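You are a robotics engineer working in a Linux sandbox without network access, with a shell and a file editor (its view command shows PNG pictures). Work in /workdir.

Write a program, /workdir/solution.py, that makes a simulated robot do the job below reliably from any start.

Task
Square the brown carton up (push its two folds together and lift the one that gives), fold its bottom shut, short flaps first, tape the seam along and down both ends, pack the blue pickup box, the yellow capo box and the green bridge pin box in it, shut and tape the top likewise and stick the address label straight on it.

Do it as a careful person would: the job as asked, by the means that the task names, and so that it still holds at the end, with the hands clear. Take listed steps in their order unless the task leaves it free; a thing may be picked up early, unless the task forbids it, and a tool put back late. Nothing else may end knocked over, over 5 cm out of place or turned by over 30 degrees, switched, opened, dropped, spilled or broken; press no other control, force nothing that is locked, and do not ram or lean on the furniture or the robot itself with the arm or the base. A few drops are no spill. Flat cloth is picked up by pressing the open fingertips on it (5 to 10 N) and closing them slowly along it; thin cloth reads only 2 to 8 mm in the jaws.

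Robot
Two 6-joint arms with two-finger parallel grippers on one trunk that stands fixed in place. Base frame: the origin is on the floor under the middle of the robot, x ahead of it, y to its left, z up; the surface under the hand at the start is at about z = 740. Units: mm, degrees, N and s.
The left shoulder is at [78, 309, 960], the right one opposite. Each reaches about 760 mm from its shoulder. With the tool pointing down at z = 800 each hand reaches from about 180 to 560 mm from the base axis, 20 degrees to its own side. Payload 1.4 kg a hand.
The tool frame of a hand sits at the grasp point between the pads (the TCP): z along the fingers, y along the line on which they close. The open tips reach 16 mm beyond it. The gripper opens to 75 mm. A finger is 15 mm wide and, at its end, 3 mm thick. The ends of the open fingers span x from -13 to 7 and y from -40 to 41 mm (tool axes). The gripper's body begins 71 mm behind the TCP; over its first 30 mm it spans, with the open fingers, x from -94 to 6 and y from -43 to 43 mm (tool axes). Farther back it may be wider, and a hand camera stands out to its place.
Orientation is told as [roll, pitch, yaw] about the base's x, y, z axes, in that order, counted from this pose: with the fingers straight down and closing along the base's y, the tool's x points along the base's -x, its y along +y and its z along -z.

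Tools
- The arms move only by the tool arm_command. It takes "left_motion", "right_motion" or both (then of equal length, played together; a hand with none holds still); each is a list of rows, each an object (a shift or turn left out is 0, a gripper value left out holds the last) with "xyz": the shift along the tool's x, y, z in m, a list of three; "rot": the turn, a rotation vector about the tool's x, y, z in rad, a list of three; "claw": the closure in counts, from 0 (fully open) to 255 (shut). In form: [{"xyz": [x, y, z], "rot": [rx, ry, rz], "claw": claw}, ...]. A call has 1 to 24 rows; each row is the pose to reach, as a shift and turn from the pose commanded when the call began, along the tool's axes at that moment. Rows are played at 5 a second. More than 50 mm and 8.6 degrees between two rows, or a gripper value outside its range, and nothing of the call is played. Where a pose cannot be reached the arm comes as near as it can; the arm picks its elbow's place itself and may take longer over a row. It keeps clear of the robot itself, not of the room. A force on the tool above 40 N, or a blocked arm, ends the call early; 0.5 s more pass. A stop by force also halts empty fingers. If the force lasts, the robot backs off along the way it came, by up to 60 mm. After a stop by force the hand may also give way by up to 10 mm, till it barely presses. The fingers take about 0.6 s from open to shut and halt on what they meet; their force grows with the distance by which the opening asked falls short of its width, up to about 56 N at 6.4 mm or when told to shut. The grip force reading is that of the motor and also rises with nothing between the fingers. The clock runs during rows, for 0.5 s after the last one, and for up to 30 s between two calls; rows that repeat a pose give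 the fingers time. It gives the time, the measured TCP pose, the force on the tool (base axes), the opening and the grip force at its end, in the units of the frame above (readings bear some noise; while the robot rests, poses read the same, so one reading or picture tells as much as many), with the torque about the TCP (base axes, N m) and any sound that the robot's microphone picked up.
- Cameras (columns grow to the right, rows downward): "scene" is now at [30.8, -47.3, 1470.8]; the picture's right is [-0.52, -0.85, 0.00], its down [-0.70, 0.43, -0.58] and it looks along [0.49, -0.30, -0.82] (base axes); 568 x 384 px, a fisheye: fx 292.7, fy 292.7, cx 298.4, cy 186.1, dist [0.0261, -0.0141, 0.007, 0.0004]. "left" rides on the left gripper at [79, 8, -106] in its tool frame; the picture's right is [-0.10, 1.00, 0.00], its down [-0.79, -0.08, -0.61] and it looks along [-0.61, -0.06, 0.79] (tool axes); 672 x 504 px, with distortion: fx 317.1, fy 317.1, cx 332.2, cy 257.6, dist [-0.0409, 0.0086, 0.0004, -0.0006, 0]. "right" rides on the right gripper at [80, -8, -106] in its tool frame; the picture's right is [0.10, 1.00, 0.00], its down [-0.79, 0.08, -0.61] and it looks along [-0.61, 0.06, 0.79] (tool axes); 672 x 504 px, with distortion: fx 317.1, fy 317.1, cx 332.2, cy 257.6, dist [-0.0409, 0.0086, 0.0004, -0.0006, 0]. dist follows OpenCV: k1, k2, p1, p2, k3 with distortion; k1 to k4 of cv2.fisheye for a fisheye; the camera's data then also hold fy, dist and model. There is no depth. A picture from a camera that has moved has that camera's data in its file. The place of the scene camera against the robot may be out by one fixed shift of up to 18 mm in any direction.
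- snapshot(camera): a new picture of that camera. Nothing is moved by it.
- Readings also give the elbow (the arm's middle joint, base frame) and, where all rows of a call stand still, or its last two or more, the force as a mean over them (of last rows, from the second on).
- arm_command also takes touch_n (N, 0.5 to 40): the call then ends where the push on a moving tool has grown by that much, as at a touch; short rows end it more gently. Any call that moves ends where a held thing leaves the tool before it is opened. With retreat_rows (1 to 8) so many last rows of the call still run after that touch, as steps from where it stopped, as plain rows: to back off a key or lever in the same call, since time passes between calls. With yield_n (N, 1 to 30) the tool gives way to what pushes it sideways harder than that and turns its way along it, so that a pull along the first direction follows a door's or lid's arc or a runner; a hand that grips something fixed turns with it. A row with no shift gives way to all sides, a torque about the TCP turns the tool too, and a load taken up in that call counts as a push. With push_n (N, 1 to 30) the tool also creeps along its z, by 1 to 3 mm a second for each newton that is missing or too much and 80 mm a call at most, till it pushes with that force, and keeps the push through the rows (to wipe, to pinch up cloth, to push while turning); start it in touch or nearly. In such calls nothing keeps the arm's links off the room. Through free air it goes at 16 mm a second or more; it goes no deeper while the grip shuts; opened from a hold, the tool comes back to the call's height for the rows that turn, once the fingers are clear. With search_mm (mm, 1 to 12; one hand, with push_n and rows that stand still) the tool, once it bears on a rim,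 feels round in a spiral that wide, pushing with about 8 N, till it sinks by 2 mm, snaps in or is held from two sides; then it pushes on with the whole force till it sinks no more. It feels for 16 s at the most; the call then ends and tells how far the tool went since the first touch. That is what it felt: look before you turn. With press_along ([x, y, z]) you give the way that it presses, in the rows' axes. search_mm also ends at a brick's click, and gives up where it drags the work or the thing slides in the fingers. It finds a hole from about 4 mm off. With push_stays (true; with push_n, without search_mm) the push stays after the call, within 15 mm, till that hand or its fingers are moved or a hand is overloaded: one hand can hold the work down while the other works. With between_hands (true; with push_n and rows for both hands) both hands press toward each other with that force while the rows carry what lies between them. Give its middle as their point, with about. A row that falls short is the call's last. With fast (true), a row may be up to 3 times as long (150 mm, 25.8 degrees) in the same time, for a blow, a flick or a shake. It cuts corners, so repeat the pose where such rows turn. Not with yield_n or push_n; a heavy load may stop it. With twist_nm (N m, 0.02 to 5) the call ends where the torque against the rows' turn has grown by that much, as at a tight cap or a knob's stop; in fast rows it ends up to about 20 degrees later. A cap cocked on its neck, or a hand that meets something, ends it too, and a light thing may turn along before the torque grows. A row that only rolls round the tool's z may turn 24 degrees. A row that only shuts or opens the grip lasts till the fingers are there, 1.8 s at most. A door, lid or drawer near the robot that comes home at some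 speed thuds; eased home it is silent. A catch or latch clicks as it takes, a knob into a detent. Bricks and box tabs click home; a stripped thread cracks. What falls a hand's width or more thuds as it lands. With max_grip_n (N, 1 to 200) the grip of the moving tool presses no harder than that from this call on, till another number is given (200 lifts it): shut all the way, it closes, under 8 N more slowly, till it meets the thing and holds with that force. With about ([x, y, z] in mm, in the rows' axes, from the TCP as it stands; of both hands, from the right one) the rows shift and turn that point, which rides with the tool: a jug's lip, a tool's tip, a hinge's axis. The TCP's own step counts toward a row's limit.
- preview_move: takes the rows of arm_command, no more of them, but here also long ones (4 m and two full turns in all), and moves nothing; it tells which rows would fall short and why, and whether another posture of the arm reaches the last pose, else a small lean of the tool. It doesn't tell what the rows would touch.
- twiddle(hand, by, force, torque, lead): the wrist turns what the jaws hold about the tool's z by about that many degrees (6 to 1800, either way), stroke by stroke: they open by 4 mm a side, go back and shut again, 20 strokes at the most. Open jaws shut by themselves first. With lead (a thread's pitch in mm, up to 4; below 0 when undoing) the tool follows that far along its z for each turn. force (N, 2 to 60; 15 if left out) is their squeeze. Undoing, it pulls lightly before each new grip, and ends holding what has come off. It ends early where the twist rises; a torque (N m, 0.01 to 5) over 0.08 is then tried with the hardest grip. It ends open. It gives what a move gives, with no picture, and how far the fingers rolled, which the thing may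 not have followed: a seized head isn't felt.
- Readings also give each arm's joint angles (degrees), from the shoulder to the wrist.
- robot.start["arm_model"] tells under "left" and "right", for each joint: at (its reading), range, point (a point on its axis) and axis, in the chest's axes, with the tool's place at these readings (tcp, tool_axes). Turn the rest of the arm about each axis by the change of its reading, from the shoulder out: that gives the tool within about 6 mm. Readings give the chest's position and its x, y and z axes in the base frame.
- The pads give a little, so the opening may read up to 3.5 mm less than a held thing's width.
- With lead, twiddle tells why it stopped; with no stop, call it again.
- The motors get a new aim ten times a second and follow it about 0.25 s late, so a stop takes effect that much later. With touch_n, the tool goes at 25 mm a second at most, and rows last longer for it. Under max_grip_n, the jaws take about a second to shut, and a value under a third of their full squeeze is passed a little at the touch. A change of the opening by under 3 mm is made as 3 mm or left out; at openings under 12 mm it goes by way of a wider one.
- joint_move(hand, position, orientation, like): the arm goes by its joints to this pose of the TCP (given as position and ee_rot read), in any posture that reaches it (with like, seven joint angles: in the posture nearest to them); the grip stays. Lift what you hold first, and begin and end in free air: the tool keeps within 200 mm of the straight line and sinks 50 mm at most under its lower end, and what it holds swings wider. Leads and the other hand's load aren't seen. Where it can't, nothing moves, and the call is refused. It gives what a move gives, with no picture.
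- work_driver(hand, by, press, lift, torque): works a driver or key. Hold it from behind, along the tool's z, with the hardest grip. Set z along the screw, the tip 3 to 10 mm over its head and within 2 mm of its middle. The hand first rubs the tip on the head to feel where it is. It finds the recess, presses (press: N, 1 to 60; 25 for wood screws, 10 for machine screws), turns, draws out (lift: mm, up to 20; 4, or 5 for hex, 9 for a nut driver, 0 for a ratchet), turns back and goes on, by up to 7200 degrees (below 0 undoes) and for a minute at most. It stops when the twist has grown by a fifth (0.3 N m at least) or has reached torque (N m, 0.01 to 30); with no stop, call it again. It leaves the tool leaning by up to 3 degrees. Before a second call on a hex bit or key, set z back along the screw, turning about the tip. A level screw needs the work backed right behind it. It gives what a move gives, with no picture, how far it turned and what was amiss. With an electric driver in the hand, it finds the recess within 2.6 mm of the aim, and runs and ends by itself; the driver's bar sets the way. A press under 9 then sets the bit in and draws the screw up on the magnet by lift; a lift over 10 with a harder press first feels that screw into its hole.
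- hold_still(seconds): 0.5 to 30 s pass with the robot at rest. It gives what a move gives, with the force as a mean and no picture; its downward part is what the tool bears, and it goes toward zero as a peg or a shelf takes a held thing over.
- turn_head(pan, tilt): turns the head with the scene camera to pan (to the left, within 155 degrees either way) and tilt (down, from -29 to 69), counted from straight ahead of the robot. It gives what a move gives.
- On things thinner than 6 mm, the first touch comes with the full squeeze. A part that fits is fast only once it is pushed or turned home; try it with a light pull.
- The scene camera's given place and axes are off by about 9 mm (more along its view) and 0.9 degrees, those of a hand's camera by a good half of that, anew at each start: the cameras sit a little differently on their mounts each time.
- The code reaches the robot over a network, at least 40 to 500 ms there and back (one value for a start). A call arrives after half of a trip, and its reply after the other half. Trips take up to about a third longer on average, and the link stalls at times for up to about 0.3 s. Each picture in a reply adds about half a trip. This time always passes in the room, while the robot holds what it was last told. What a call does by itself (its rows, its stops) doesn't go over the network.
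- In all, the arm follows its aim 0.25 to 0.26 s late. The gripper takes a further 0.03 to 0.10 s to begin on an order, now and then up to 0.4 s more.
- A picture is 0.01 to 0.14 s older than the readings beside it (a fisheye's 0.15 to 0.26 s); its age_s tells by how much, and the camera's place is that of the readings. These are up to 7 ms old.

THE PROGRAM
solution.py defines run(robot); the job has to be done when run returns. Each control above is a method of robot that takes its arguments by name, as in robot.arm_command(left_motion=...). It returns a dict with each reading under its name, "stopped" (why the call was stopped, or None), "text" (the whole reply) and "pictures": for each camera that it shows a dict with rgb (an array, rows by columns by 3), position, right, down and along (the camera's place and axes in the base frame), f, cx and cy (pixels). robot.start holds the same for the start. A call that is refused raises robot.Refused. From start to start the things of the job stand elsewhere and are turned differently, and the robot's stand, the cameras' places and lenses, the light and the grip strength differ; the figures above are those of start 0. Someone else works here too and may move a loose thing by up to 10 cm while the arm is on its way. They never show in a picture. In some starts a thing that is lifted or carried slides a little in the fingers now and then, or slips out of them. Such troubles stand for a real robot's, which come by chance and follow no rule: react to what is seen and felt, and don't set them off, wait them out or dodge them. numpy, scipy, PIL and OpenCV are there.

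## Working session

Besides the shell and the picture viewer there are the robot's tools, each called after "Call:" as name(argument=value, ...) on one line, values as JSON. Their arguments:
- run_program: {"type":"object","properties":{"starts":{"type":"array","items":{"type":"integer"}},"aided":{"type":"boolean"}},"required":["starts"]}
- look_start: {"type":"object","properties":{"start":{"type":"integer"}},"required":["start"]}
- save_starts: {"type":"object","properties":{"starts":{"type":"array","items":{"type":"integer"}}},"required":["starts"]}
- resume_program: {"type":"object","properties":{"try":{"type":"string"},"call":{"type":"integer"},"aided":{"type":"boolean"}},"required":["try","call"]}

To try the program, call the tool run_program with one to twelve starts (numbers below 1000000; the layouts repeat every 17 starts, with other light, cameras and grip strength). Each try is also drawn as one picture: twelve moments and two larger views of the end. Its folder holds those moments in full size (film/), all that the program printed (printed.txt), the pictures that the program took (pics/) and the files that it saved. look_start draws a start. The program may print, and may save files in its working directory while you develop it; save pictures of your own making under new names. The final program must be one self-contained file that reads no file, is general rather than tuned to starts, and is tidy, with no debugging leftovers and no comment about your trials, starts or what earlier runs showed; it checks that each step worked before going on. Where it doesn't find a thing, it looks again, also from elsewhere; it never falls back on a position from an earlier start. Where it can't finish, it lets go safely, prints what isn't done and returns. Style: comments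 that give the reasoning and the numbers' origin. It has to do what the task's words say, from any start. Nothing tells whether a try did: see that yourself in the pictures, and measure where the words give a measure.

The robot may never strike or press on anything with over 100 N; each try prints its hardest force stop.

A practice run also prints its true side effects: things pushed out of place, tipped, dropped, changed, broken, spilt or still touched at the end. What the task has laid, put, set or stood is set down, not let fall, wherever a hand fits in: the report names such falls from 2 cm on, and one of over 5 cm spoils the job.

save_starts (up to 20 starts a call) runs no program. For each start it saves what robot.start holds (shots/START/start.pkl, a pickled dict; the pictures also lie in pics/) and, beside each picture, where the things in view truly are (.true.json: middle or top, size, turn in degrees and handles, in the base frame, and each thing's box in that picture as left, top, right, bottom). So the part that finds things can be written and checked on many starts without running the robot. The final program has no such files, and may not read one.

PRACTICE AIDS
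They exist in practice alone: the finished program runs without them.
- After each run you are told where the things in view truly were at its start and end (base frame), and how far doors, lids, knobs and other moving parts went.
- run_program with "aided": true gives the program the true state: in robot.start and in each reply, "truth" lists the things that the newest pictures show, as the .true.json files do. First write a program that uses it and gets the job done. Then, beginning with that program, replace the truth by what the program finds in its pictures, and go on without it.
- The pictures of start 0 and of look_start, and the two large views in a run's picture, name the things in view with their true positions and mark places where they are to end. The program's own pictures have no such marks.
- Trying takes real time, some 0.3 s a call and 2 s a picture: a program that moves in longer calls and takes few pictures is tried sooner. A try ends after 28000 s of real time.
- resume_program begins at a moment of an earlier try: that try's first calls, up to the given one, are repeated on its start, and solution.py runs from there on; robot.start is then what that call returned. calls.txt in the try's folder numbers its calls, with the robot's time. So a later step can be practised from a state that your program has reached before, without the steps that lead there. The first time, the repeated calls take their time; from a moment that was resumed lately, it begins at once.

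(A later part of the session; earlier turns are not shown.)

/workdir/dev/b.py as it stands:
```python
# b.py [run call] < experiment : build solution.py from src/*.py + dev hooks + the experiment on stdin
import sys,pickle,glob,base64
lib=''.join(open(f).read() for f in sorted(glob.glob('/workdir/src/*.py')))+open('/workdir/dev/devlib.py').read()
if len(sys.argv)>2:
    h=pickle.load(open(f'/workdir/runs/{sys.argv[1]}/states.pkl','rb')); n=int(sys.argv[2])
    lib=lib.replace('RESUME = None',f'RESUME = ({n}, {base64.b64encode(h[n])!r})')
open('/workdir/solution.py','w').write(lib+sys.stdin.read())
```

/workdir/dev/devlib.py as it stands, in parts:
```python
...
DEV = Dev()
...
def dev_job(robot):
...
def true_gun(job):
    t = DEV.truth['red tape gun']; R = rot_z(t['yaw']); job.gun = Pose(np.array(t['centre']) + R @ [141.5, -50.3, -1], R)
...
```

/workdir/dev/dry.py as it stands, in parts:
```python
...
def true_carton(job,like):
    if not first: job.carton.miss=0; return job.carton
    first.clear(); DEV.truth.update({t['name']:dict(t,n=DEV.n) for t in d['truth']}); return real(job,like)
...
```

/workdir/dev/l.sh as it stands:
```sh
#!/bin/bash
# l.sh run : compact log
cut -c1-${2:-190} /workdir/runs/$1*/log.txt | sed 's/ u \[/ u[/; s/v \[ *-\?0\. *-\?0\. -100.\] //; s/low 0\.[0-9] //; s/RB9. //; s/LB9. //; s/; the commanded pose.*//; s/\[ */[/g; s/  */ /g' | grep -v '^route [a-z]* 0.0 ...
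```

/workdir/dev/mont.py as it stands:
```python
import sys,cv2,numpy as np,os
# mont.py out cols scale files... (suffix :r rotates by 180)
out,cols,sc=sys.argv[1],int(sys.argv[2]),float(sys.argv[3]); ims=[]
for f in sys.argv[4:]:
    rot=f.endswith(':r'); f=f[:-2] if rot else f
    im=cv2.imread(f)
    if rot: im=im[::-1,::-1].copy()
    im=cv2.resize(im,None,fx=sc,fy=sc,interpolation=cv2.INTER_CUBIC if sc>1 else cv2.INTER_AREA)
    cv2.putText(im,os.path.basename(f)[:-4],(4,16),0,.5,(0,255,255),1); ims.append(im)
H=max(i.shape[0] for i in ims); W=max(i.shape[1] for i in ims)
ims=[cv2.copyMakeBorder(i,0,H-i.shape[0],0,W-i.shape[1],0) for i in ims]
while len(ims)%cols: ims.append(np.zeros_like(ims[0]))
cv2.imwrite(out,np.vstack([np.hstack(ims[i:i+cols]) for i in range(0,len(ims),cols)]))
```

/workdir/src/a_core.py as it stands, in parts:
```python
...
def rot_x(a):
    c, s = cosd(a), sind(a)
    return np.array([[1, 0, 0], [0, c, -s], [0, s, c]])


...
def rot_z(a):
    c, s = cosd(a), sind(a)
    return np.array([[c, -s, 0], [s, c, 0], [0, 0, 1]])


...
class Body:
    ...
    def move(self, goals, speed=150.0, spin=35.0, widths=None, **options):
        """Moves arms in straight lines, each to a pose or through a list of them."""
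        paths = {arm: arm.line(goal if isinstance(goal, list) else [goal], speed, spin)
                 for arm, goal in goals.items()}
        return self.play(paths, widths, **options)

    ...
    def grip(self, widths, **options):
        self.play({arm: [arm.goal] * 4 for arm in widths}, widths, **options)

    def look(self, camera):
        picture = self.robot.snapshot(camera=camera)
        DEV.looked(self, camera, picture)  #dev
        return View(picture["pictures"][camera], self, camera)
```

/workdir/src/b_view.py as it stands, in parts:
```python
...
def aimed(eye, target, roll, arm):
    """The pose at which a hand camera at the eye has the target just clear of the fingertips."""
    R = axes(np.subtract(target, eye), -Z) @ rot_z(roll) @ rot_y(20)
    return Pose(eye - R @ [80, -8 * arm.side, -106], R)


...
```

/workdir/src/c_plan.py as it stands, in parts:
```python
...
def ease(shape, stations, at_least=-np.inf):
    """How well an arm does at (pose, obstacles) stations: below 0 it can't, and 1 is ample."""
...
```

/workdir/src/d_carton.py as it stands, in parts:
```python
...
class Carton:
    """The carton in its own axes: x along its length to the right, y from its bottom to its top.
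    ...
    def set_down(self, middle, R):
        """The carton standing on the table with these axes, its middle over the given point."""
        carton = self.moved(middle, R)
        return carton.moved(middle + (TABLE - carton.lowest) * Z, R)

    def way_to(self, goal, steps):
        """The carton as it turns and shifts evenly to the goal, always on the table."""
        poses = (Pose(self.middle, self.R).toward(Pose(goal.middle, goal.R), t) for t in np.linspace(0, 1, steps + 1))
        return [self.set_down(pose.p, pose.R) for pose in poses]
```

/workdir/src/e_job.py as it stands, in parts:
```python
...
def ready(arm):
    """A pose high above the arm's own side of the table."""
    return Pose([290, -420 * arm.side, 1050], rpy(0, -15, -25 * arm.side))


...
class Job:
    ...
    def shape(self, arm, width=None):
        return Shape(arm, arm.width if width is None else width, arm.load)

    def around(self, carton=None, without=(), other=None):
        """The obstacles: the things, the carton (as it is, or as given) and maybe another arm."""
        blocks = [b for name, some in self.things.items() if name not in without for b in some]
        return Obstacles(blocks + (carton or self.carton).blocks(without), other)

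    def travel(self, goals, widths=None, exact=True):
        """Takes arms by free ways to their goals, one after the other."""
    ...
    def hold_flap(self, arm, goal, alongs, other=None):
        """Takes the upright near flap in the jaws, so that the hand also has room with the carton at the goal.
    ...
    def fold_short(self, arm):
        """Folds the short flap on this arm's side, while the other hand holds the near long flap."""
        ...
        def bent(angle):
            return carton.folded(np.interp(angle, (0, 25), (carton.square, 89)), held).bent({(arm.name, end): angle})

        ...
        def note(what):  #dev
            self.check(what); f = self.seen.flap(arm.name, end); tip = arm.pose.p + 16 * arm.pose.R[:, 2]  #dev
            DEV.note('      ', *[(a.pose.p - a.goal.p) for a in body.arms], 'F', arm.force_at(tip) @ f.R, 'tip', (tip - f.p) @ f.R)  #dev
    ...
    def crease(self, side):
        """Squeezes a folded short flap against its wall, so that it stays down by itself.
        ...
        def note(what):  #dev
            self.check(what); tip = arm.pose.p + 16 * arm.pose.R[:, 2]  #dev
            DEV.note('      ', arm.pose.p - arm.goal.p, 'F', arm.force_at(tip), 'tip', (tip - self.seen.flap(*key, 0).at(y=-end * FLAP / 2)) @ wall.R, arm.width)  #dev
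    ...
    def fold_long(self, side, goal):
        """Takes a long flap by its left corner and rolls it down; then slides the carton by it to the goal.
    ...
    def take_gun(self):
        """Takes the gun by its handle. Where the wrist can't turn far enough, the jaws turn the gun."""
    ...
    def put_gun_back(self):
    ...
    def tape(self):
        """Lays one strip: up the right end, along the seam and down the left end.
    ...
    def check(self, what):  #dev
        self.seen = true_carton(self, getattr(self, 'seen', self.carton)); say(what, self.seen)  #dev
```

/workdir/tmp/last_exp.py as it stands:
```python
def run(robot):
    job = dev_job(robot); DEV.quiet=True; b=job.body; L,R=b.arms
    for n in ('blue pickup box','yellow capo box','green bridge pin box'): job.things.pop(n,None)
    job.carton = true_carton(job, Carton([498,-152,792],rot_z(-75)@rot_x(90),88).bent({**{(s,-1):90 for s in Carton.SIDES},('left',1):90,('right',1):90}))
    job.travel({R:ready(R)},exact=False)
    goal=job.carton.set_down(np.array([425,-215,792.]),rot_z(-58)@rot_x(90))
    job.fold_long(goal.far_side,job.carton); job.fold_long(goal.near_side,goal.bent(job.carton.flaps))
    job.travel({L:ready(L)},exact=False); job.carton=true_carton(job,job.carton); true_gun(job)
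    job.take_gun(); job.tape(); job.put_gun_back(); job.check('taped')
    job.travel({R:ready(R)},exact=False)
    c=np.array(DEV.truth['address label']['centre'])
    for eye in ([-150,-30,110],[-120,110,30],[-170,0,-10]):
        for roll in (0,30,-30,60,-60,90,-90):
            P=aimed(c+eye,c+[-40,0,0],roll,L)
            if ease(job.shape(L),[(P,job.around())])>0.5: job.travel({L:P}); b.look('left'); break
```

```bash
cd /workdir; cat tmp/e81.py; dev/l.sh 081 | head -70
```

```text
def run(robot):
    job = dev_job(robot); DEV.quiet=True; b=job.body; L,R=b.arms
    for n in ('blue pickup box','yellow capo box','green bridge pin box'): job.things.pop(n,None)
    c=job.carton = true_carton(job, Carton([498,-152,792],rot_z(-53)@rot_x(90),88).bent({(s,-1):90 for s in Carton.SIDES}))
    if hasattr(robot,'preview_move'):
      for q1 in (56,60,64,68,74,80):
        qs=[np.array([q1,q2,q3,q4,89,-42.]) for q2,q3,q4 in((30,80,60),(40,75,60),(48,70,60),(52,72,54),(56,72,50))]
        P=[R.chain(q)[2] for q in qs]; o=R.told
        r=b.robot.preview_move(right_motion=[{'xyz':(o.R.T@(p.p-o.p)/1000).tolist(),'rot':np.radians(turn_of(o.R.T@p.R)).tolist()} for p in P])
        DEV.note(q1,[round(p.p[2]) for p in P],r['text'][:330].replace('\n',' '))
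    goal=c.set_down(np.array([425,-200,792.]),rot_z(-75)@rot_x(90))
    for arm in (R,L):
        other=job.other(arm); first=job.carton
        grasp=job.hold_flap(other,goal,(70,50,85) if other is L else (70,50,85))
        b.move({other:[grasp(x) for x in first.way_to(goal,4)]},speed=40,spin=15); job.carton=goal; job.check('held')
        job.fold_short(arm); goal=job.carton
        b.grip({other:30}); b.move({other:grasp(job.carton,1)},speed=60)
        job.travel({L:ready(L),R:ready(R)},exact=False); job.check('folded')
    for side in ('left','right'): job.crease(side)
    job.travel({R:ready(R)},exact=False)
    goal=job.carton.set_down(np.array([430,-232,792.]),rot_z(-58)@rot_x(90))
    job.fold_long(goal.far_side,goal); job.fold_long(goal.near_side,job.carton)
    job.travel({L:ready(L)},exact=False)
    job.take_gun(); job.tape(); job.put_gun_back(); job.check('taped')
56 [918, 870, 833, 793, 762] every row is in reach
60 [918, 870, 833, 793, 762] every row is in reach
64 [918, 870, 833, 793, 762] every row is in reach
68 [918, 870, 833, 793, 762] every row is in reach
74 [918, 870, 833, 793, 762] right hand would fall short: row 3, 4, 5 (row 3: the arm would meet the robot's body; short by 23.0 mm and 2.0 degrees; no clear posture reaches the last pose fr
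80 [918, 870, 833, 793, 762] right hand would fall short: row 2, 3, 4, 5 (row 2: the arm would meet the robot's body; short by 14.0 mm and 1.0 degrees; no clear posture reaches the last pose
choose hold a flap 1.0 1.0 [45, 70, 18] 
 457 held mid [429.9 -199. 792.5] u[28. -96. 0.] v [0. 0. 100.] sq 87 low -0.2 FB90 BB90 
choose fold a short flap 1.0 1.0 [15, 0, 90] 
 465 46 mid [430.9 -197.8 792.3] u[27. -96. -0.] v [0. -0. 100.] sq 87 low -0.4 FB90 RT50 BB90 
 [-1.5 -0.5 -3.2] [-8.3 -0.4 -3.9] F [-1. 1.3 3.8] tip [68.3 23.7 -3.9]
 467 98 mid [437.1 -193.8 792.3] u[28. -96. -0.] v [0. -0. 100.] sq 87 low -0.5 FB90 RT109 BB90 
 [3.6 3.5 -4.1] [-22.7 -5. -9.2] F [-2.2 -0.1 2.5] tip [22.7 23.8 -7.3]
 469 wiggled mid [437.1 -193.8 792.3] u[28. -96. -0.] v [0. -0. 100.] sq 87 low -0.5 FB90 RT112 BB90 
 [3. 3.1 -3.7] [-18.6 -2.7 -9.4] F [-1.6 0.3 2. ] tip [17.7 25.3 -7. ]
 471 148 mid [437. -193.3 792.2] u[28. -96. -0.] v [-0. -0. 100.] sq 87 low -0.5 FB90 RT154 BB90 
 [4.8 6.2 -5. ] [0.1 -7.6 -1.7] F [0. 0.1 3.1] tip [26.3 19.5 -4.3]
 474 released mid [436.8 -193.3 792.3] u[28. -96. -0.] v [0. -0. 100.] sq 87 low -0.3 FB90 RT83 BB90 
 479 folded mid [436.9 -193.4 792.2] u[28. -96. 0.] v [0. 0. 100.] sq 87 low -0.5 FB90 RT83 BB90 
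choose hold a flap 1.0 0.67 [78, 70, 18] 
 489 held mid [431.5 -198.1 792.4] u[24. -97. 0.] v [0. 0. 100.] sq 87 low -0.3 FB90 RT83 BB90 
choose fold a short flap 0.3 -0.03 [35, 0, 90] station 3/8 other0 48 ([-82. -33. -82.] r14 at [388. -221. 997.]) other1 63 (2 r14 at [388. -221. 997.]) room 56 q [50. 42. 76. 27. 76. 40
 494 46 mid [431.4 -198. 792.3] u[24. -97. -0.] v [0. 0. 100.] sq 87 low -0.2 FB90 RT83 BB90 LT49 
 [1.4 -3. -3.8] [-0. 1.1 -1.5] F [-0.2 -0.8 2.1] tip [-72.2 25.6 0.1]
 496 98 mid [431.5 -197.9 792.1] u[24. -97. 0.] v [0. 0. 100.] sq 87 low -0.5 FB90 RT83 BB90 LT114 
 [-11.8 3.9 -15.3] [1.7 -0.8 -1.4] F [0.8 -0.9 2.6] tip [-27.9 21.3 -7.9]
 498 wiggled mid [431.5 -197.9 792.2] u[24. -97. 0.] v [0. 0. 100.] sq 87 low -0.4 FB90 RT83 BB90 LT128 
 [-7.8 14.2 -19.4] [2.2 -2.2 -1.4] F [-0.2 -0.3 2.5] tip [-14.2 15.8 -8.8]
 500 148 mid [431.5 -197.9 792.2] u[24. -97. 0.] v [-0. 0. 100.] sq 87 low -0.6 FB90 RT83 BB90 LT156 
 [2.1 8.3 -7.4] [2.2 -3.5 -1.2] F [-1. -0.9 4.5] tip [-2.8 26.9 -10. ]
 503 released mid [431.5 -198. 792.2] u[24. -97. 0.] v [-0. 0. 100.] sq 87 low -0.3 FB90 RT83 BB90 LT87 
 508 folded mid [431.3 -197.8 792.2] u[25. -97. -0.] v [0. 0. 100.] sq 87 low -0.5 FB90 RT83 BB90 LT87 
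choose crease a flap 1.0 0.77 [8, -30] 
 516 down mid [431.5 -197.9 792.2] u[24. -97. 0.] v [-0. 0. 100.] sq 87 low -0.4 FB90 RT83 BB90 LT134 
 [-6.8 -2.1 -8.6] F [0.3 -0.2 -1.3] tip [-45.9 -38.2 21.1] 51.6
 518 pinch mid [431.5 -199.2 792.1] u[24. -97. 0.] v [-0. 0. 100.] sq 87 low -0.5 FB90 RT83 BB90 LT142 
 [-6.3 -2.2 -8.4] F [0.2 -0.2 0.6] tip [-45.8 -38. 18. ] 36.0
 520 pinch mid [432.2 -203.5 792.1] u[22. -97. 0.] v [-0. 0. 100.] sq 87 low -0.7 FB90 RT83 BB90 LT165 
 [-4.1 -4.3 -8. ] F [-0.1 0.2 1.1] tip [-45.5 -37.4 5.3] 15.2
 523 creased mid [432. -203. 792.2] u[22. -98. -0.] v [-0. -0. 100.] sq 87 low -0.4 FB90 RT83 BB90 LT93 
 [-0. 0.3 -0.7] F [-0.2 -0. 0.8] tip [-40. 39.5 15.3] 52.0
choose crease a flap 1.0 0.77 [8, -30] 
 529 down mid [432. -202.9 792.2] u[22. -98. -0.] v [-0. -0. 100.] sq 87 low -0.5 FB90 RT130 BB90 LT93 
 [-5.2 -0.9 -8.2] F [0.4 0.2 -2.5] tip [37.4 -37.9 21.7] 52.0
 531 pinch mid [428.4 -195. 792.2] u[23. -97. -0.] v [0. -0. 100.] sq 87 low -0.5 FB90 RT141 BB90 LT93 
 [-5.3 1. -7.9] F [0.4 -0.2 -0.7] tip [36.9 -37.5 13. ] 36.0
 533 pinch mid [427.5 -194.3 792.7] u[25. -97. 0.] v [0. 0. 100.] sq 87 low -0.0 FB90 RT164 BB90 LT93 
 [-4.3 1.3 -7.1] F [0.3 -0.3 0. ] tip [37.5 -37.5 1.1] 14.4
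 536 creased mid [427.6 -195.3 792.4] u[25. -97. 0.] v [-0. -0. 100.] sq 87 low -0.3 FB90 RT92 BB90 LT93 
 [1.4 0.9 1.4] F [0.4 -0.2 -1.1] tip [31.4 41.4 12.9] 52.4
choose hold a long flap 0.57 0.57 
 543 gripped 2.4 mid [429.4 -195.2 792.4] u[25. -97. 0.] v [-0. 0. 100.] sq 87 low -0.2 FB90 RT90 BB90 LT93 
 545 moved mid [448.1 -219.3 793.2] u[54. -84. 1.] v [-0. 1. 100.] sq 87 low -0.1 FB90 FT2 RT90 BB90 LT93 
 545 plan mid [430. -232. 792.5] u[53. -85. 0.] v [0. 0. 100.] sq 89 FB90 RT88 BB90 LT88 
 547 roll 45 2.4 mid [446.4 -217. 792.9] u[56. -83. 0.] v [-0. 0. 100.] sq 87 low -0.2 FB90 FT47 RT90 BB90 LT93 
 [6.6 7.7 -6. ] [0.8 -0.9 1.2]
548 TEXT ["left hand out of reach, approached as far as the arm can: row 6 (row 6: the arm would meet the robot's body; short by 7.0 mm and 7.0 degrees)"]
 549 roll 88 2.4 mid [443.9 -215.8 792.1] u[56. -83. 0.] v [-0. 0. 100.] sq 87 low -0.5 FB90 FT70 RT90 BB90 LT93 
 [0. 0. 0.] [0. 0. 0.]
550 TEXT ["left hand out of reach, approached as far as the arm can: row 1 (row 1: the arm would meet the robot's body; short by 36.0 mm and 7.0 degrees)"]
551 TEXT ["left hand out of reach, approached as far as the arm can: row 1 (row 1: the arm would meet the robot's body; short by 13.0 mm and 0.0 degrees)"]
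 553 released mid [440.5 -191.1 792.2] u[71. -70. -0.] v [0. -0. 100.] sq 87 low -0.4 FB90 FT62 RT90 BB90 LT94 
choose hold a long flap 0.14 -0.14 station 5/6 room 2 q [46. 58. 117. -86. 71. 85.] gap 50.2 block 0 [600. 0. 540.] ball [7. 48. -62. 0.]
 562 gripped 0.0 mid [384.1 -228.3 792.3] u[97. -26. -0.] v [0. -0. 100.] sq 87 low -0.5 FB90 FT38 RT90 BB90 LT93 
 564 moved mid [384.1 -228.3 792.3] u[97. -26. -0.] v [0. -0. 100.] sq 87 low -0.5 FB90 FT38 RT90 BB90 LT93 
 564 plan mid [430. -232. 792.5] u[53. -85. 0.] v [0. 0. 100.] sq 89 FB90 FT45 RT88 BB90 LT88 
 566 roll 45 0.0 mid [386.2 -192.4 792.3] u[86. -51. 0.] v [0. 0. 100.] sq 87 low -0.5 FB90 FT87 RT90 BB90 LT93 
 [-32.2 6.8 -31.4] [5.3 1.9 -3.9]
 568 roll 88 0.0 mid [397.8 -201.9 792.3] u[84. -55. 0.] v [0. 0. 100.] sq 87 low -0.6 FB90 FT62 RT90 BB90 LT93 
 [-18.3 7. 36.9] [-2.8 -4.5 -2.6]
```

```bash
cd /workdir; cat > tmp/e84.py <<'EOF'
def run(robot):
    job = dev_job(robot); DEV.quiet=True; b=job.body; L,R=b.arms
    for n in ('blue pickup box','yellow capo box','green bridge pin box'): job.things.pop(n,None)
    c=job.carton = true_carton(job, Carton([498,-152,792],rot_z(-53)@rot_x(90),88).bent({(s,-1):90 for s in Carton.SIDES}))
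    goal=c.set_down(np.array([415,-245,792.]),rot_z(-78)@rot_x(90))
    for arm in (R,L):
        other=job.other(arm); first=job.carton
        grasp=job.hold_flap(other,goal,(70,50,85))
        b.move({other:[grasp(x) for x in first.way_to(goal,4)]},speed=40,spin=15); job.carton=goal; job.check('held')
        job.fold_short(arm); goal=job.carton
        b.grip({other:30}); b.move({other:grasp(job.carton,1)},speed=60)
        job.travel({L:ready(L),R:ready(R)},exact=False); job.check('folded')
    for side in ('left','right'): job.crease(side)
    job.travel({R:ready(R)},exact=False)
    job.carton=true_carton(job,job.carton)
    goal=job.carton.set_down(np.array([425,-215,792.]),rot_z(-58)@rot_x(90))
    job.fold_long(goal.far_side,job.carton); job.fold_long(goal.near_side,goal.bent(job.carton.flaps))
    job.travel({L:ready(L)},exact=False); job.carton=true_carton(job,job.carton); true_gun(job)
    job.take_gun(); job.tape(); job.put_gun_back(); job.check('taped')
    job.travel({R:ready(R)},exact=False)
    c=np.array(DEV.truth['address label']['centre'])
    for eye in ([-150,-30,110],[-120,110,30],[-170,0,-10]):
        for roll in (0,30,-30,60,-60,90,-90):
            P=aimed(c+eye,c+[-40,0,0],roll,L)
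            if ease(job.shape(L),[(P,job.around())])>0.5: job.travel({L:P}); b.look('left'); break
EOF
time dev/dry.py 080_start11 439 < tmp/e84.py | grep -v '^route.*0.0'
```

```text
choose hold a flap 1.0 1.0 [45, 70, 18] 
choose fold a short flap 1.0 1.0 [15, 0, 90] 
choose hold a flap 0.89 0.56 [78, 70, 18] 
choose fold a short flap 0.14 -0.33 [35, 4, 90] station 3/8  other0 46 ([-82. -33. -82.] r14 at [ 377. -264.  997.]) other1 59 (2 r14 at [ 377. -264.  997.]) room 45 q [54. 48. 65. 31. 80. 42.] gap -2.8 block 17 [ 341.3 -264.1  880.6] ball [  7.  -26.4 -44.8   0. ]
choose crease a flap 1.0 0.77 [8, -30] 
choose crease a flap 1.0 0.77 [8, -30] 
choose hold a long flap 0.29 0.29  station 4/7  room 4 q [ 57.  57. 118. -84.  91. -83.] gap 48.0 block 1 [ 20.   0. 790.] ball 3
  room [('left', 0)]
choose hold a long flap 0.61 0.33  
dry turned 2
  room [('right', 4)]
  room [('right', 4)]
  room [('right', 4)]
  room [('right', 4)]
  room [('right', 4)]
choose hold the flaps shut 1.0 0.58  
choose steady the carton 1.0 0.06 [50, 58, 54, -40, -45] 
  room [('right', 4)]
  room [('right', 4)]
  room [('right', 4)]
  room [('right', 4)]
  room [('right', 4)]
  room [('right', 4)]
  room [('right', 4)]
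dry ok 208.6 s
real	0m4.427s
user	0m4.532s
sys	0m0.084s
```

Call:
run_program(starts=[11], aided=true)

```text
start 11: the program crashed; ended at 6 s after 2 calls; force stops 0; side effects: none; picture: runs/083_start11/film.png
truly, at the start (base frame, mm): brown carton middle [386.0, -157.0, 742.0], turned -86.0 degrees; blue pickup box middle [261.0, 81.0, 758.0], turned 111.0 degrees; brown carton inside top [342.0, -160.0, 818.0], turned -86.0 degrees; yellow capo box middle [411.0, 72.0, 754.0], turned 136.0 degrees; green bridge pin box middle [453.0, 190.0, 753.0], turned 128.0 degrees; address label middle [584.0, 97.0, 815.0], turned -85.0 degrees; knurled brass nut middle [256.0, 400.0, 756.0], turned -90.0 degrees; chrome dome knob middle [310.0, 410.0, 749.0], turned -90.0 degrees; knurled brass nut middle [256.0, 350.0, 756.0], turned -90.0 degrees; new potentiometer middle [363.0, 417.0, 758.0], turned -90.0 degrees; chrome dome knob middle [310.0, 350.0, 749.0], turned -90.0 degrees; nut rail middle [256.0, 350.0, 747.0], turned -90.0 degrees; brown carton left bottom flap middle [299.0, -128.0, 748.0], turned to 0.0 degrees (shut 90.0, open 0.0); brown carton front bottom flap middle [298.0, -163.0, 742.0], turned to 0.0 degrees (shut 90.0, open 0.0); new potentiometer middle [363.0, 349.0, 758.0], turned -90.0 degrees; knurled brass nut middle [256.0, 300.0, 756.0], turned -90.0 degrees
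truly, at the end (base frame, mm): brown carton middle [386.0, -157.0, 742.0], turned -86.0 degrees; blue pickup box middle [261.0, 81.0, 758.0], turned 111.0 degrees; brown carton inside top [342.0, -160.0, 818.0], turned -86.0 degrees; yellow capo box middle [411.0, 72.0, 754.0], turned 136.0 degrees; green bridge pin box middle [453.0, 190.0, 753.0], turned 128.0 degrees; address label middle [584.0, 97.0, 815.0], turned -85.0 degrees; brown carton left bottom flap middle [299.0, -128.0, 748.0], turned to 0.0 degrees (shut 90.0, open 0.0); brown carton front bottom flap middle [298.0, -163.0, 742.0], turned to 0.0 degrees (shut 90.0, open 0.0); brown carton left wall middle [384.0, -122.0, 748.0], turned to 2.0 degrees (shut 90.0, open 0.0); brown carton back bottom flap middle [307.0, -313.0, 751.0], turned to 0.0 degrees (shut 90.0, open 0.0); brown carton back wall middle [396.0, -307.0, 751.0], turned to 178.0 degrees (shut 90.0, open 0.0); brown carton left top flap middle [469.0, -117.0, 748.0], turned to 0.0 degrees (shut 90.0, open 0.0); brown carton front top flap middle [475.0, -152.0, 742.0], turned to 0.0 degrees (shut 90.0, open 0.0); brown carton back top flap middle [485.0, -301.0, 751.0], turned to 0.0 degrees (shut 90.0, open 0.0); carton leaflet middle [675.0, -206.0, 873.0], turned -86.0 degrees; red tape gun middle [420.0, -524.0, 769.0], turned 2.0 degrees
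truly, parts that move: brown carton left bottom flap turns from 90 (shut) to 0 (open) degrees: 0 at the start, 0 to 0 on the way, 0 at the end; brown carton front bottom flap turns from 90 (shut) to 0 (open) degrees: 0 at the start, 0 to 0 on the way, 0 at the end; brown carton left wall turns from 90 (shut) to 0 (open) degrees: 2 at the start, 2 to 2 on the way, 2 at the end; brown carton back bottom flap turns from 90 (shut) to 0 (open) degrees: 0 at the start, 0 to 0 on the way, 0 at the end; brown carton back wall turns from 90 (shut) to 0 (open) degrees: 178 at the start, 178 to 178 on the way, 178 at the end; brown carton left top flap turns from 90 (shut) to 0 (open) degrees: 0 at the start, 0 to 0 on the way, 0 at the end; brown carton front top flap turns from 90 (shut) to 0 (open) degrees: 0 at the start, 0 to 0 on the way, 0 at the end; brown carton back top flap turns from 90 (shut) to 0 (open) degrees: 0 at the start, 0 to 0 on the way, 0 at the end
Traceback (most recent call last):
  File "solution.py", line 1587, in run
    grasp=job.hold_flap(other,goal,(70,50,85))
  File "solution.py", line 1090, in hold_flap
    self.travel({arm: grasp(self.carton, 1)}, {arm: 34})
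    ~~~~~~~~~~~^^^^^^^^^^^^^^^^^^^^^^^^^^^^^^^^^^^^^^^^^
  File "solution.py", line 916, in travel
    raise Trouble(f"the {arm.name} arm met something on its way")
<run_path>.Trouble: the left arm met something on its way
```

Call:
resume_program(try="080_start11", call=439, aided=true)

```text
start 11: the program crashed; ended at 874 s after 97 calls; force stops 0; side effects: none; picture: runs/084_start11/film.png
truly, at the start (base frame, mm): brown carton middle [386.0, -157.0, 742.0], turned -86.0 degrees; blue pickup box middle [261.0, 81.0, 758.0], turned 111.0 degrees; brown carton inside top [342.0, -160.0, 818.0], turned -86.0 degrees; yellow capo box middle [411.0, 72.0, 754.0], turned 136.0 degrees; green bridge pin box middle [453.0, 190.0, 753.0], turned 128.0 degrees; address label middle [584.0, 97.0, 815.0], turned -85.0 degrees; knurled brass nut middle [256.0, 400.0, 756.0], turned -90.0 degrees; chrome dome knob middle [310.0, 410.0, 749.0], turned -90.0 degrees; knurled brass nut middle [256.0, 350.0, 756.0], turned -90.0 degrees; new potentiometer middle [363.0, 417.0, 758.0], turned -90.0 degrees; chrome dome knob middle [310.0, 350.0, 749.0], turned -90.0 degrees; nut rail middle [256.0, 350.0, 747.0], turned -90.0 degrees; brown carton left bottom flap middle [299.0, -128.0, 748.0], turned to 0.0 degrees (shut 90.0, open 0.0); brown carton front bottom flap middle [298.0, -163.0, 742.0], turned to 0.0 degrees (shut 90.0, open 0.0); new potentiometer middle [363.0, 349.0, 758.0], turned -90.0 degrees; knurled brass nut middle [256.0, 300.0, 756.0], turned -90.0 degrees
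truly, at the end (base frame, mm): brown carton middle [480.0, -428.0, 792.0], turned -96.0 degrees; yellow capo box middle [423.0, -425.0, 761.0], turned 81.0 degrees; green bridge pin box middle [421.0, -428.0, 788.0], turned -102.0 degrees; address label middle [584.0, 97.0, 815.0], turned -85.0 degrees; brown carton back top flap middle [330.0, -417.0, 881.0], turned to 4.4 degrees (shut 90.0, open 0.0); brown carton left top flap middle [416.0, -303.0, 876.0], turned to -12.5 degrees (shut 90.0, open 0.0); brown carton right top flap middle [395.0, -496.0, 843.0], turned to 83.7 degrees (shut 90.0, open 0.0); brown carton front top flap middle [480.0, -428.0, 881.0], turned to 0.4 degrees (shut 90.0, open 0.0); brown carton back wall middle [327.0, -416.0, 792.0], turned to 91.7 degrees (shut 90.0, open 0.0); brown carton right wall middle [392.0, -534.0, 792.0], turned to 88.3 degrees (shut 90.0, open 0.0); brown carton left wall middle [415.0, -311.0, 792.0], turned to 88.3 degrees (shut 90.0, open 0.0); chrome dome knob middle [310.0, 410.0, 749.0], turned -90.0 degrees; chrome dome knob middle [310.0, 350.0, 749.0], turned -90.0 degrees; new potentiometer middle [363.0, 417.0, 758.0], turned -90.0 degrees; nut rail middle [256.0, 350.0, 747.0], turned -90.0 degrees; new potentiometer middle [363.0, 349.0, 758.0], turned -90.0 degrees
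truly, parts that move: brown carton left bottom flap turns from 90 (shut) to 0 (open) degrees: 0 at the start, 0 to 89.9 on the way, 89.7 at the end; brown carton front bottom flap turns from 90 (shut) to 0 (open) degrees: 0 at the start, 0 to 90.2 on the way, 90 at the end; brown carton back top flap turns from 90 (shut) to 0 (open) degrees: 0.9 at the start, -0.5 to 18.1 on the way, 4.4 at the end; brown carton right top flap turns from 90 (shut) to 0 (open) degrees: 1.4 at the start, 1.4 to 157.6 on the way, 83.7 at the end; brown carton back wall turns from 90 (shut) to 0 (open) degrees: 92.6 at the start, 91.6 to 92.6 on the way, 91.7 at the end; brown carton left top flap turns from 90 (shut) to 0 (open) degrees: 1.4 at the start, -30.2 to 2.8 on the way, -12.5 at the end; brown carton left wall turns from 90 (shut) to 0 (open) degrees: 87.4 at the start, 87.4 to 88.4 on the way, 88.3 at the end; brown carton front top flap turns from 90 (shut) to 0 (open) degrees: 0.6 at the start, 0.4 to 0.6 on the way, 0.4 at the end
Traceback (most recent call last):
  File "solution.py", line 1596, in run
    job.fold_long(goal.far_side,job.carton); job.fold_long(goal.near_side,goal.bent(job.carton.flaps))
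    ~~~~~~~~~~~~~^^^^^^^^^^^^^^^^^^^^^^^^^^
  File "solution.py", line 1186, in fold_long
    slant = best_of([(abs(slant - 22) / 50, shape,
  File "solution.py", line 667, in best_of
    raise Unreachable(f"no way to {what}")
<run_path>.Unreachable: no way to hold a long flap
```

```bash
cd /workdir; dev/l.sh 084 | head -60
```

```text
choose hold a flap 1.0 1.0 [45, 70, 18] 
 451 held mid [427.2 -237.2 793.3] u[25. -97. -1.] v [0. -1. 100.] sq 87 FB90 BB90 
choose fold a short flap 1.0 1.0 [15, 0, 90] 
 459 46 mid [427.6 -236.4 792.4] u[24. -97. -0.] v [-0. -0. 100.] sq 87 low -0.2 FB90 RT6 BB90 
 [3.9 4. -5.3] [2.3 -32.4 7.5] F [-2.5 -8.8 11.2] tip [76.1 15.6 -0. ]
 461 98 mid [431.2 -231.3 792.3] u[25. -97. -0.] v [-0. -0. 100.] sq 87 low -0.4 FB90 RT108 BB90 
 [6.2 7.9 -5.8] [-23.3 -10.7 -4.6] F [-2.6 1.8 3.6] tip [32.1 10. -6.6]
 463 wiggled mid [431.2 -231.4 792.3] u[25. -97. -0.] v [-0. -0. 100.] sq 87 low -0.3 FB90 RT111 BB90 
 [6. 7.5 -5.8] [-18.3 -3.5 -6.2] F [-1.7 1.2 2.9] tip [24.8 16.7 -6.4]
 465 148 mid [431.2 -231.5 792.3] u[25. -97. -0.] v [-0. -0. 100.] sq 87 low -0.3 FB90 RT158 BB90 
 [6.4 9.1 -6.9] [-2.2 -6.6 -2.9] F [-0.1 -0.1 3.1] tip [35.9 19. -3.8]
 468 released mid [431.2 -231.8 792.4] u[25. -97. 0.] v [-0. 0. 100.] sq 87 low -0.3 FB90 RT85 BB90 
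 473 folded mid [431.3 -231.6 792.3] u[25. -97. -0.] v [0. -0. 100.] sq 87 low -0.4 FB90 RT85 BB90 
choose hold a flap 0.89 0.56 [78, 70, 18] 
 483 held mid [431. -232.5 792.4] u[25. -97. -0.] v [0. -0. 100.] sq 88 low -0.2 FB90 RT85 BB90 BT16 
choose fold a short flap 0.14 -0.33 [35, 4, 90] station 3/8 other0 46 ([-82. -33. -82.] r14 at [377. -264. 997.]) other1 59 (2 r14 at [377. -264. 997.]) room 45 q [54. 48. 65. 31. 80. 4
 491 46 mid [431.4 -234.1 792.4] u[26. -97. -0.] v [-0. -0. 100.] sq 88 low -0.4 FB90 RT86 BB90 BT17 LT3 
 [-10.8 40.1 -29.7] [38.2 1.6 29.5] F [-1.2 -5.1 10.7] tip [-76.6 -23.1 2.4]
 493 98 mid [446.6 -280.9 792.7] u[2. -100. -0.] v [-0. -0. 100.] sq 88 low -0.3 FB90 RT86 BB90 BT17 LT3 
 [36.6 63.3 -11.3] [34. -31.6 29.4] F [-4. -6.3 8. ] tip [-5.6 -53.7 -34.5]
 495 wiggled mid [446.5 -281.2 792.4] u[2. -100. 0.] v [-0. 0. 100.] sq 88 low -0.2 FB90 RT86 BB90 BT17 LT3 
 [35.9 63.4 -6.4] [34.2 -32. 29.6] F [-3.8 -7.1 7.4] tip [0.1 -52.2 -36.1]
 497 148 mid [447.7 -286. 792.3] u[0. -100. -0.] v [-0. -0. 100.] sq 88 low -0.3 FB90 RT86 BB90 BT17 LT3 
 [41.8 43.8 36.4] [34.3 -36.2 29.8] F [-3.1 -10.6 5. ] tip [0.3 -50.6 -41.4]
 500 released mid [445.2 -284.8 792.3] u[3. -100. -0.] v [-0. -0. 100.] sq 88 low -0.3 FB90 RT86 BB90 BT18 LT3 
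 506 folded mid [443. -294.6 792.4] u[3. -100. -0.] v [-0. -0. 100.] sq 88 low -0.3 FB90 RT85 BB90 BT4 
choose crease a flap 1.0 0.77 [8, -30] 
 514 down mid [422. -241. 793.] u[-3. -100. 0.] v [-0. 0. 100.] sq 88 low -0.0 FB90 RT84 BB90 BT5 LT-22 
 [-2. 1.3 28.8] F [3.6 2.1 -25.2] tip [-65.6 -1.3 17.2] 51.6
 516 pinch mid [422.1 -241. 792.7] u[-3. -100. 0.] v [-0. 0. 100.] sq 88 low -0.2 FB90 RT84 BB90 BT5 LT-22 
 [-1.9 6.5 31.2] F [4. 1.5 -23.4] tip [-64.2 1.3 10. ] 36.8
 518 pinch mid [422.6 -242.9 792.4] u[-3. -100. 0.] v [-0. 0. 100.] sq 88 low -0.2 FB90 RT84 BB90 BT2 LT-23 
 [-0.9 4.7 32. ] F [3.8 2. -22.5] tip [-63.8 2.3 -1. ] 16.0
 521 creased mid [417.4 -236.4 803.7] u[3. -100. -5.] v [8. -5. 100.] sq 88 low -0.1 FB90 RT84 BB90 BT4 LT-24 
 [-5.4 0.7 -12. ] F [0.4 -0.8 5.6] tip [-63.5 11.5 20.7] 52.0
choose crease a flap 1.0 0.77 [8, -30] 
 527 down mid [467.5 -419.4 792.6] u[1. -100. 0.] v [-0. 0. 100.] sq 88 low -0.3 FB90 RT84 BB90 BT4 LT-22 
 [3.5 2.2 32. ] F [4.3 -0.9 -25.4] tip [15.1 1.6 196.3] 52.0
 529 pinch mid [467.6 -419.5 792.5] u[0. -100. -0.] v [-0. -0. 100.] sq 88 low -0.1 FB90 RT84 BB90 BT4 LT-21 
 [1.8 9.9 32. ] F [4.2 -2. -23.3] tip [15. 2.1 202.9] 36.8
 531 pinch mid [470.8 -434. 792.4] u[-1. -100. -0.] v [-0. -0. 100.] sq 88 low -0.2 FB90 RT84 BB90 LT-22 
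 [2.1 17.1 32.6] F [4.1 -3.4 -22.3] tip [11. 2.7 213.2] 15.2
 534 creased mid [460. -420.9 810.1] u[0. -99. -13.] v [7. -12. 99.] sq 88 FB90 RT84 BB90 BT4 LT-30 
 [0.1 -3.9 1.7] F [0.6 0.8 -1.8] tip [14.4 38.6 196.2] 52.4
choose hold a long flap -14.66 -14.94 station 0/7 room -34 q [205. 150. 207. 119. 211. 152.] gap -86.6 block 1 [20. 0. 790.] ball 8
```

```bash
cd /workdir
cat > tmp/e85.py <<'EOF'
def run(robot):
    job = dev_job(robot); DEV.quiet=True; b=job.body; L,R=b.arms
    job.carton=Carton([386,-157,743.5],rot_z(-86),2)
    c=np.array(DEV.truth['address label']['centre']); DEV.note(DEV.truth['address label'], DEV.truth.get('label feeder'))
    for eye in ([-150,-30,110],[-120,130,30],[-190,0,-10],[-60,170,10]):
        for roll in (0,30,-30,60,-60,90,-90):
            P=aimed(c+eye,c+[-40,0,0],roll,L)
            if ease(job.shape(L),[(P,job.around())])>0.3: job.travel({L:P}); b.look('left'); break
EOF
python dev/b.py < tmp/e85.py
```

```text
(no output)
```

Call:
run_program(starts=[11], aided=true)

```text
start 11: the program ran to its end; ended at 43 s after 27 calls; force stops 0; side effects: none; picture: runs/085_start11/film.png
truly, at the start (base frame, mm): brown carton middle [386.0, -157.0, 742.0], turned -86.0 degrees; blue pickup box middle [261.0, 81.0, 758.0], turned 111.0 degrees; brown carton inside top [342.0, -160.0, 818.0], turned -86.0 degrees; yellow capo box middle [411.0, 72.0, 754.0], turned 136.0 degrees; green bridge pin box middle [453.0, 190.0, 753.0], turned 128.0 degrees; address label middle [584.0, 97.0, 815.0], turned -85.0 degrees; knurled brass nut middle [256.0, 400.0, 756.0], turned -90.0 degrees; chrome dome knob middle [310.0, 410.0, 749.0], turned -90.0 degrees; knurled brass nut middle [256.0, 350.0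, 756.0], turned -90.0 degrees; new potentiometer middle [363.0, 417.0, 758.0], turned -90.0 degrees; chrome dome knob middle [310.0, 350.0, 749.0], turned -90.0 degrees; nut rail middle [256.0, 350.0, 747.0], turned -90.0 degrees; brown carton left bottom flap middle [299.0, -128.0, 748.0], turned to 0.0 degrees (shut 90.0, open 0.0); brown carton front bottom flap middle [298.0, -163.0, 742.0], turned to 0.0 degrees (shut 90.0, open 0.0); new potentiometer middle [363.0, 349.0, 758.0], turned -90.0 degrees; knurled brass nut middle [256.0, 300.0, 756.0], turned -90.0 degrees
truly, at the end (base frame, mm): brown carton middle [386.0, -157.0, 742.0], turned -86.0 degrees; blue pickup box middle [261.0, 81.0, 758.0], turned 111.0 degrees; brown carton inside top [342.0, -160.0, 818.0], turned -86.0 degrees; yellow capo box middle [411.0, 72.0, 754.0], turned 136.0 degrees; green bridge pin box middle [453.0, 190.0, 753.0], turned 128.0 degrees; address label middle [584.0, 97.0, 815.0], turned -85.0 degrees; label feeder middle [610.0, 99.0, 777.0], turned -85.0 degrees; cream coil cover middle [538.0, 280.0, 749.0], turned -90.0 degrees; cream coil cover middle [480.0, 280.0, 749.0], turned -90.0 degrees; cream coil cover middle [422.0, 280.0, 749.0], turned -90.0 degrees; new potentiometer middle [363.0, 281.0, 758.0], turned -90.0 degrees; bare single coil middle [538.0, 395.0, 749.0], turned -90.0 degrees; bare single coil middle [480.0, 395.0, 749.0], turned -90.0 degrees; brown carton left top flap middle [469.0, -117.0, 748.0], turned to 0.0 degrees (shut 90.0, open 0.0); chrome dome knob middle [310.0, 290.0, 749.0], turned -90.0 degrees; new potentiometer middle [363.0, 349.0, 758.0], turned -90.0 degrees
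truly, parts that move: brown carton left bottom flap turns from 90 (shut) to 0 (open) degrees: 0 at the start, 0 to 0 on the way, 0 at the end; brown carton front bottom flap turns from 90 (shut) to 0 (open) degrees: 0 at the start, 0 to 0 on the way, 0 at the end; brown carton back bottom flap turns from 90 (shut) to 0 (open) degrees: 0 at the start, 0 to 0 on the way, 0 at the end; brown carton left top flap turns from 90 (shut) to 0 (open) degrees: 0 at the start, 0 to 0 on the way, 0 at the end; brown carton front top flap turns from 90 (shut) to 0 (open) degrees: 0 at the start, 0 to 0 on the way, 0 at the end; brown carton left wall turns from 90 (shut) to 0 (open) degrees: 2 at the start, 2 to 2 on the way, 2 at the end
```

```bash
cd /workdir; cat runs/085_start11/log.txt | head; ls runs/085_start11/v*.jpg; python dev/mont.py tmp/m.jpg 2 1.0 runs/085_start11/v*l.jpg
```

```text
2 l goal [ 90. 560. 950.] err [0.2 0.7 1.4] [ 0.1  0.2 -0.3] F [0. 0. 0.] [0.6, -0.8, 0.5] w 75.2
2 r goal [  90. -560.  950.] err [0.1 2.2 1.3] [ 0.2 -0.  -0.1] F [0. 0. 0.] [0.2, -1.4, -0.3] w 75.2
{'name': 'address label', 'centre': [584.0, 97.0, 815.0], 'size': [76.0, 114.0, 0.0], 'yaw': -85.0, 'tilt': 0, 'foot_top_z': [814.0, 816.0], 'n': 3} {'centre': [610, 99, 777], 'size': [120, 118, 75], 'yaw': -85, 'n': 0}
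route left 0.0 27 [13 13] 
route left 0.0 13 [13 13] 
route left 0.0 10 [13.  3.] 
route left 0.0 16 [ 3. 13.] 
runs/085_start11/v003s.jpg
runs/085_start11/v011l.jpg
runs/085_start11/v018l.jpg
runs/085_start11/v020l.jpg
runs/085_start11/v027l.jpg
```

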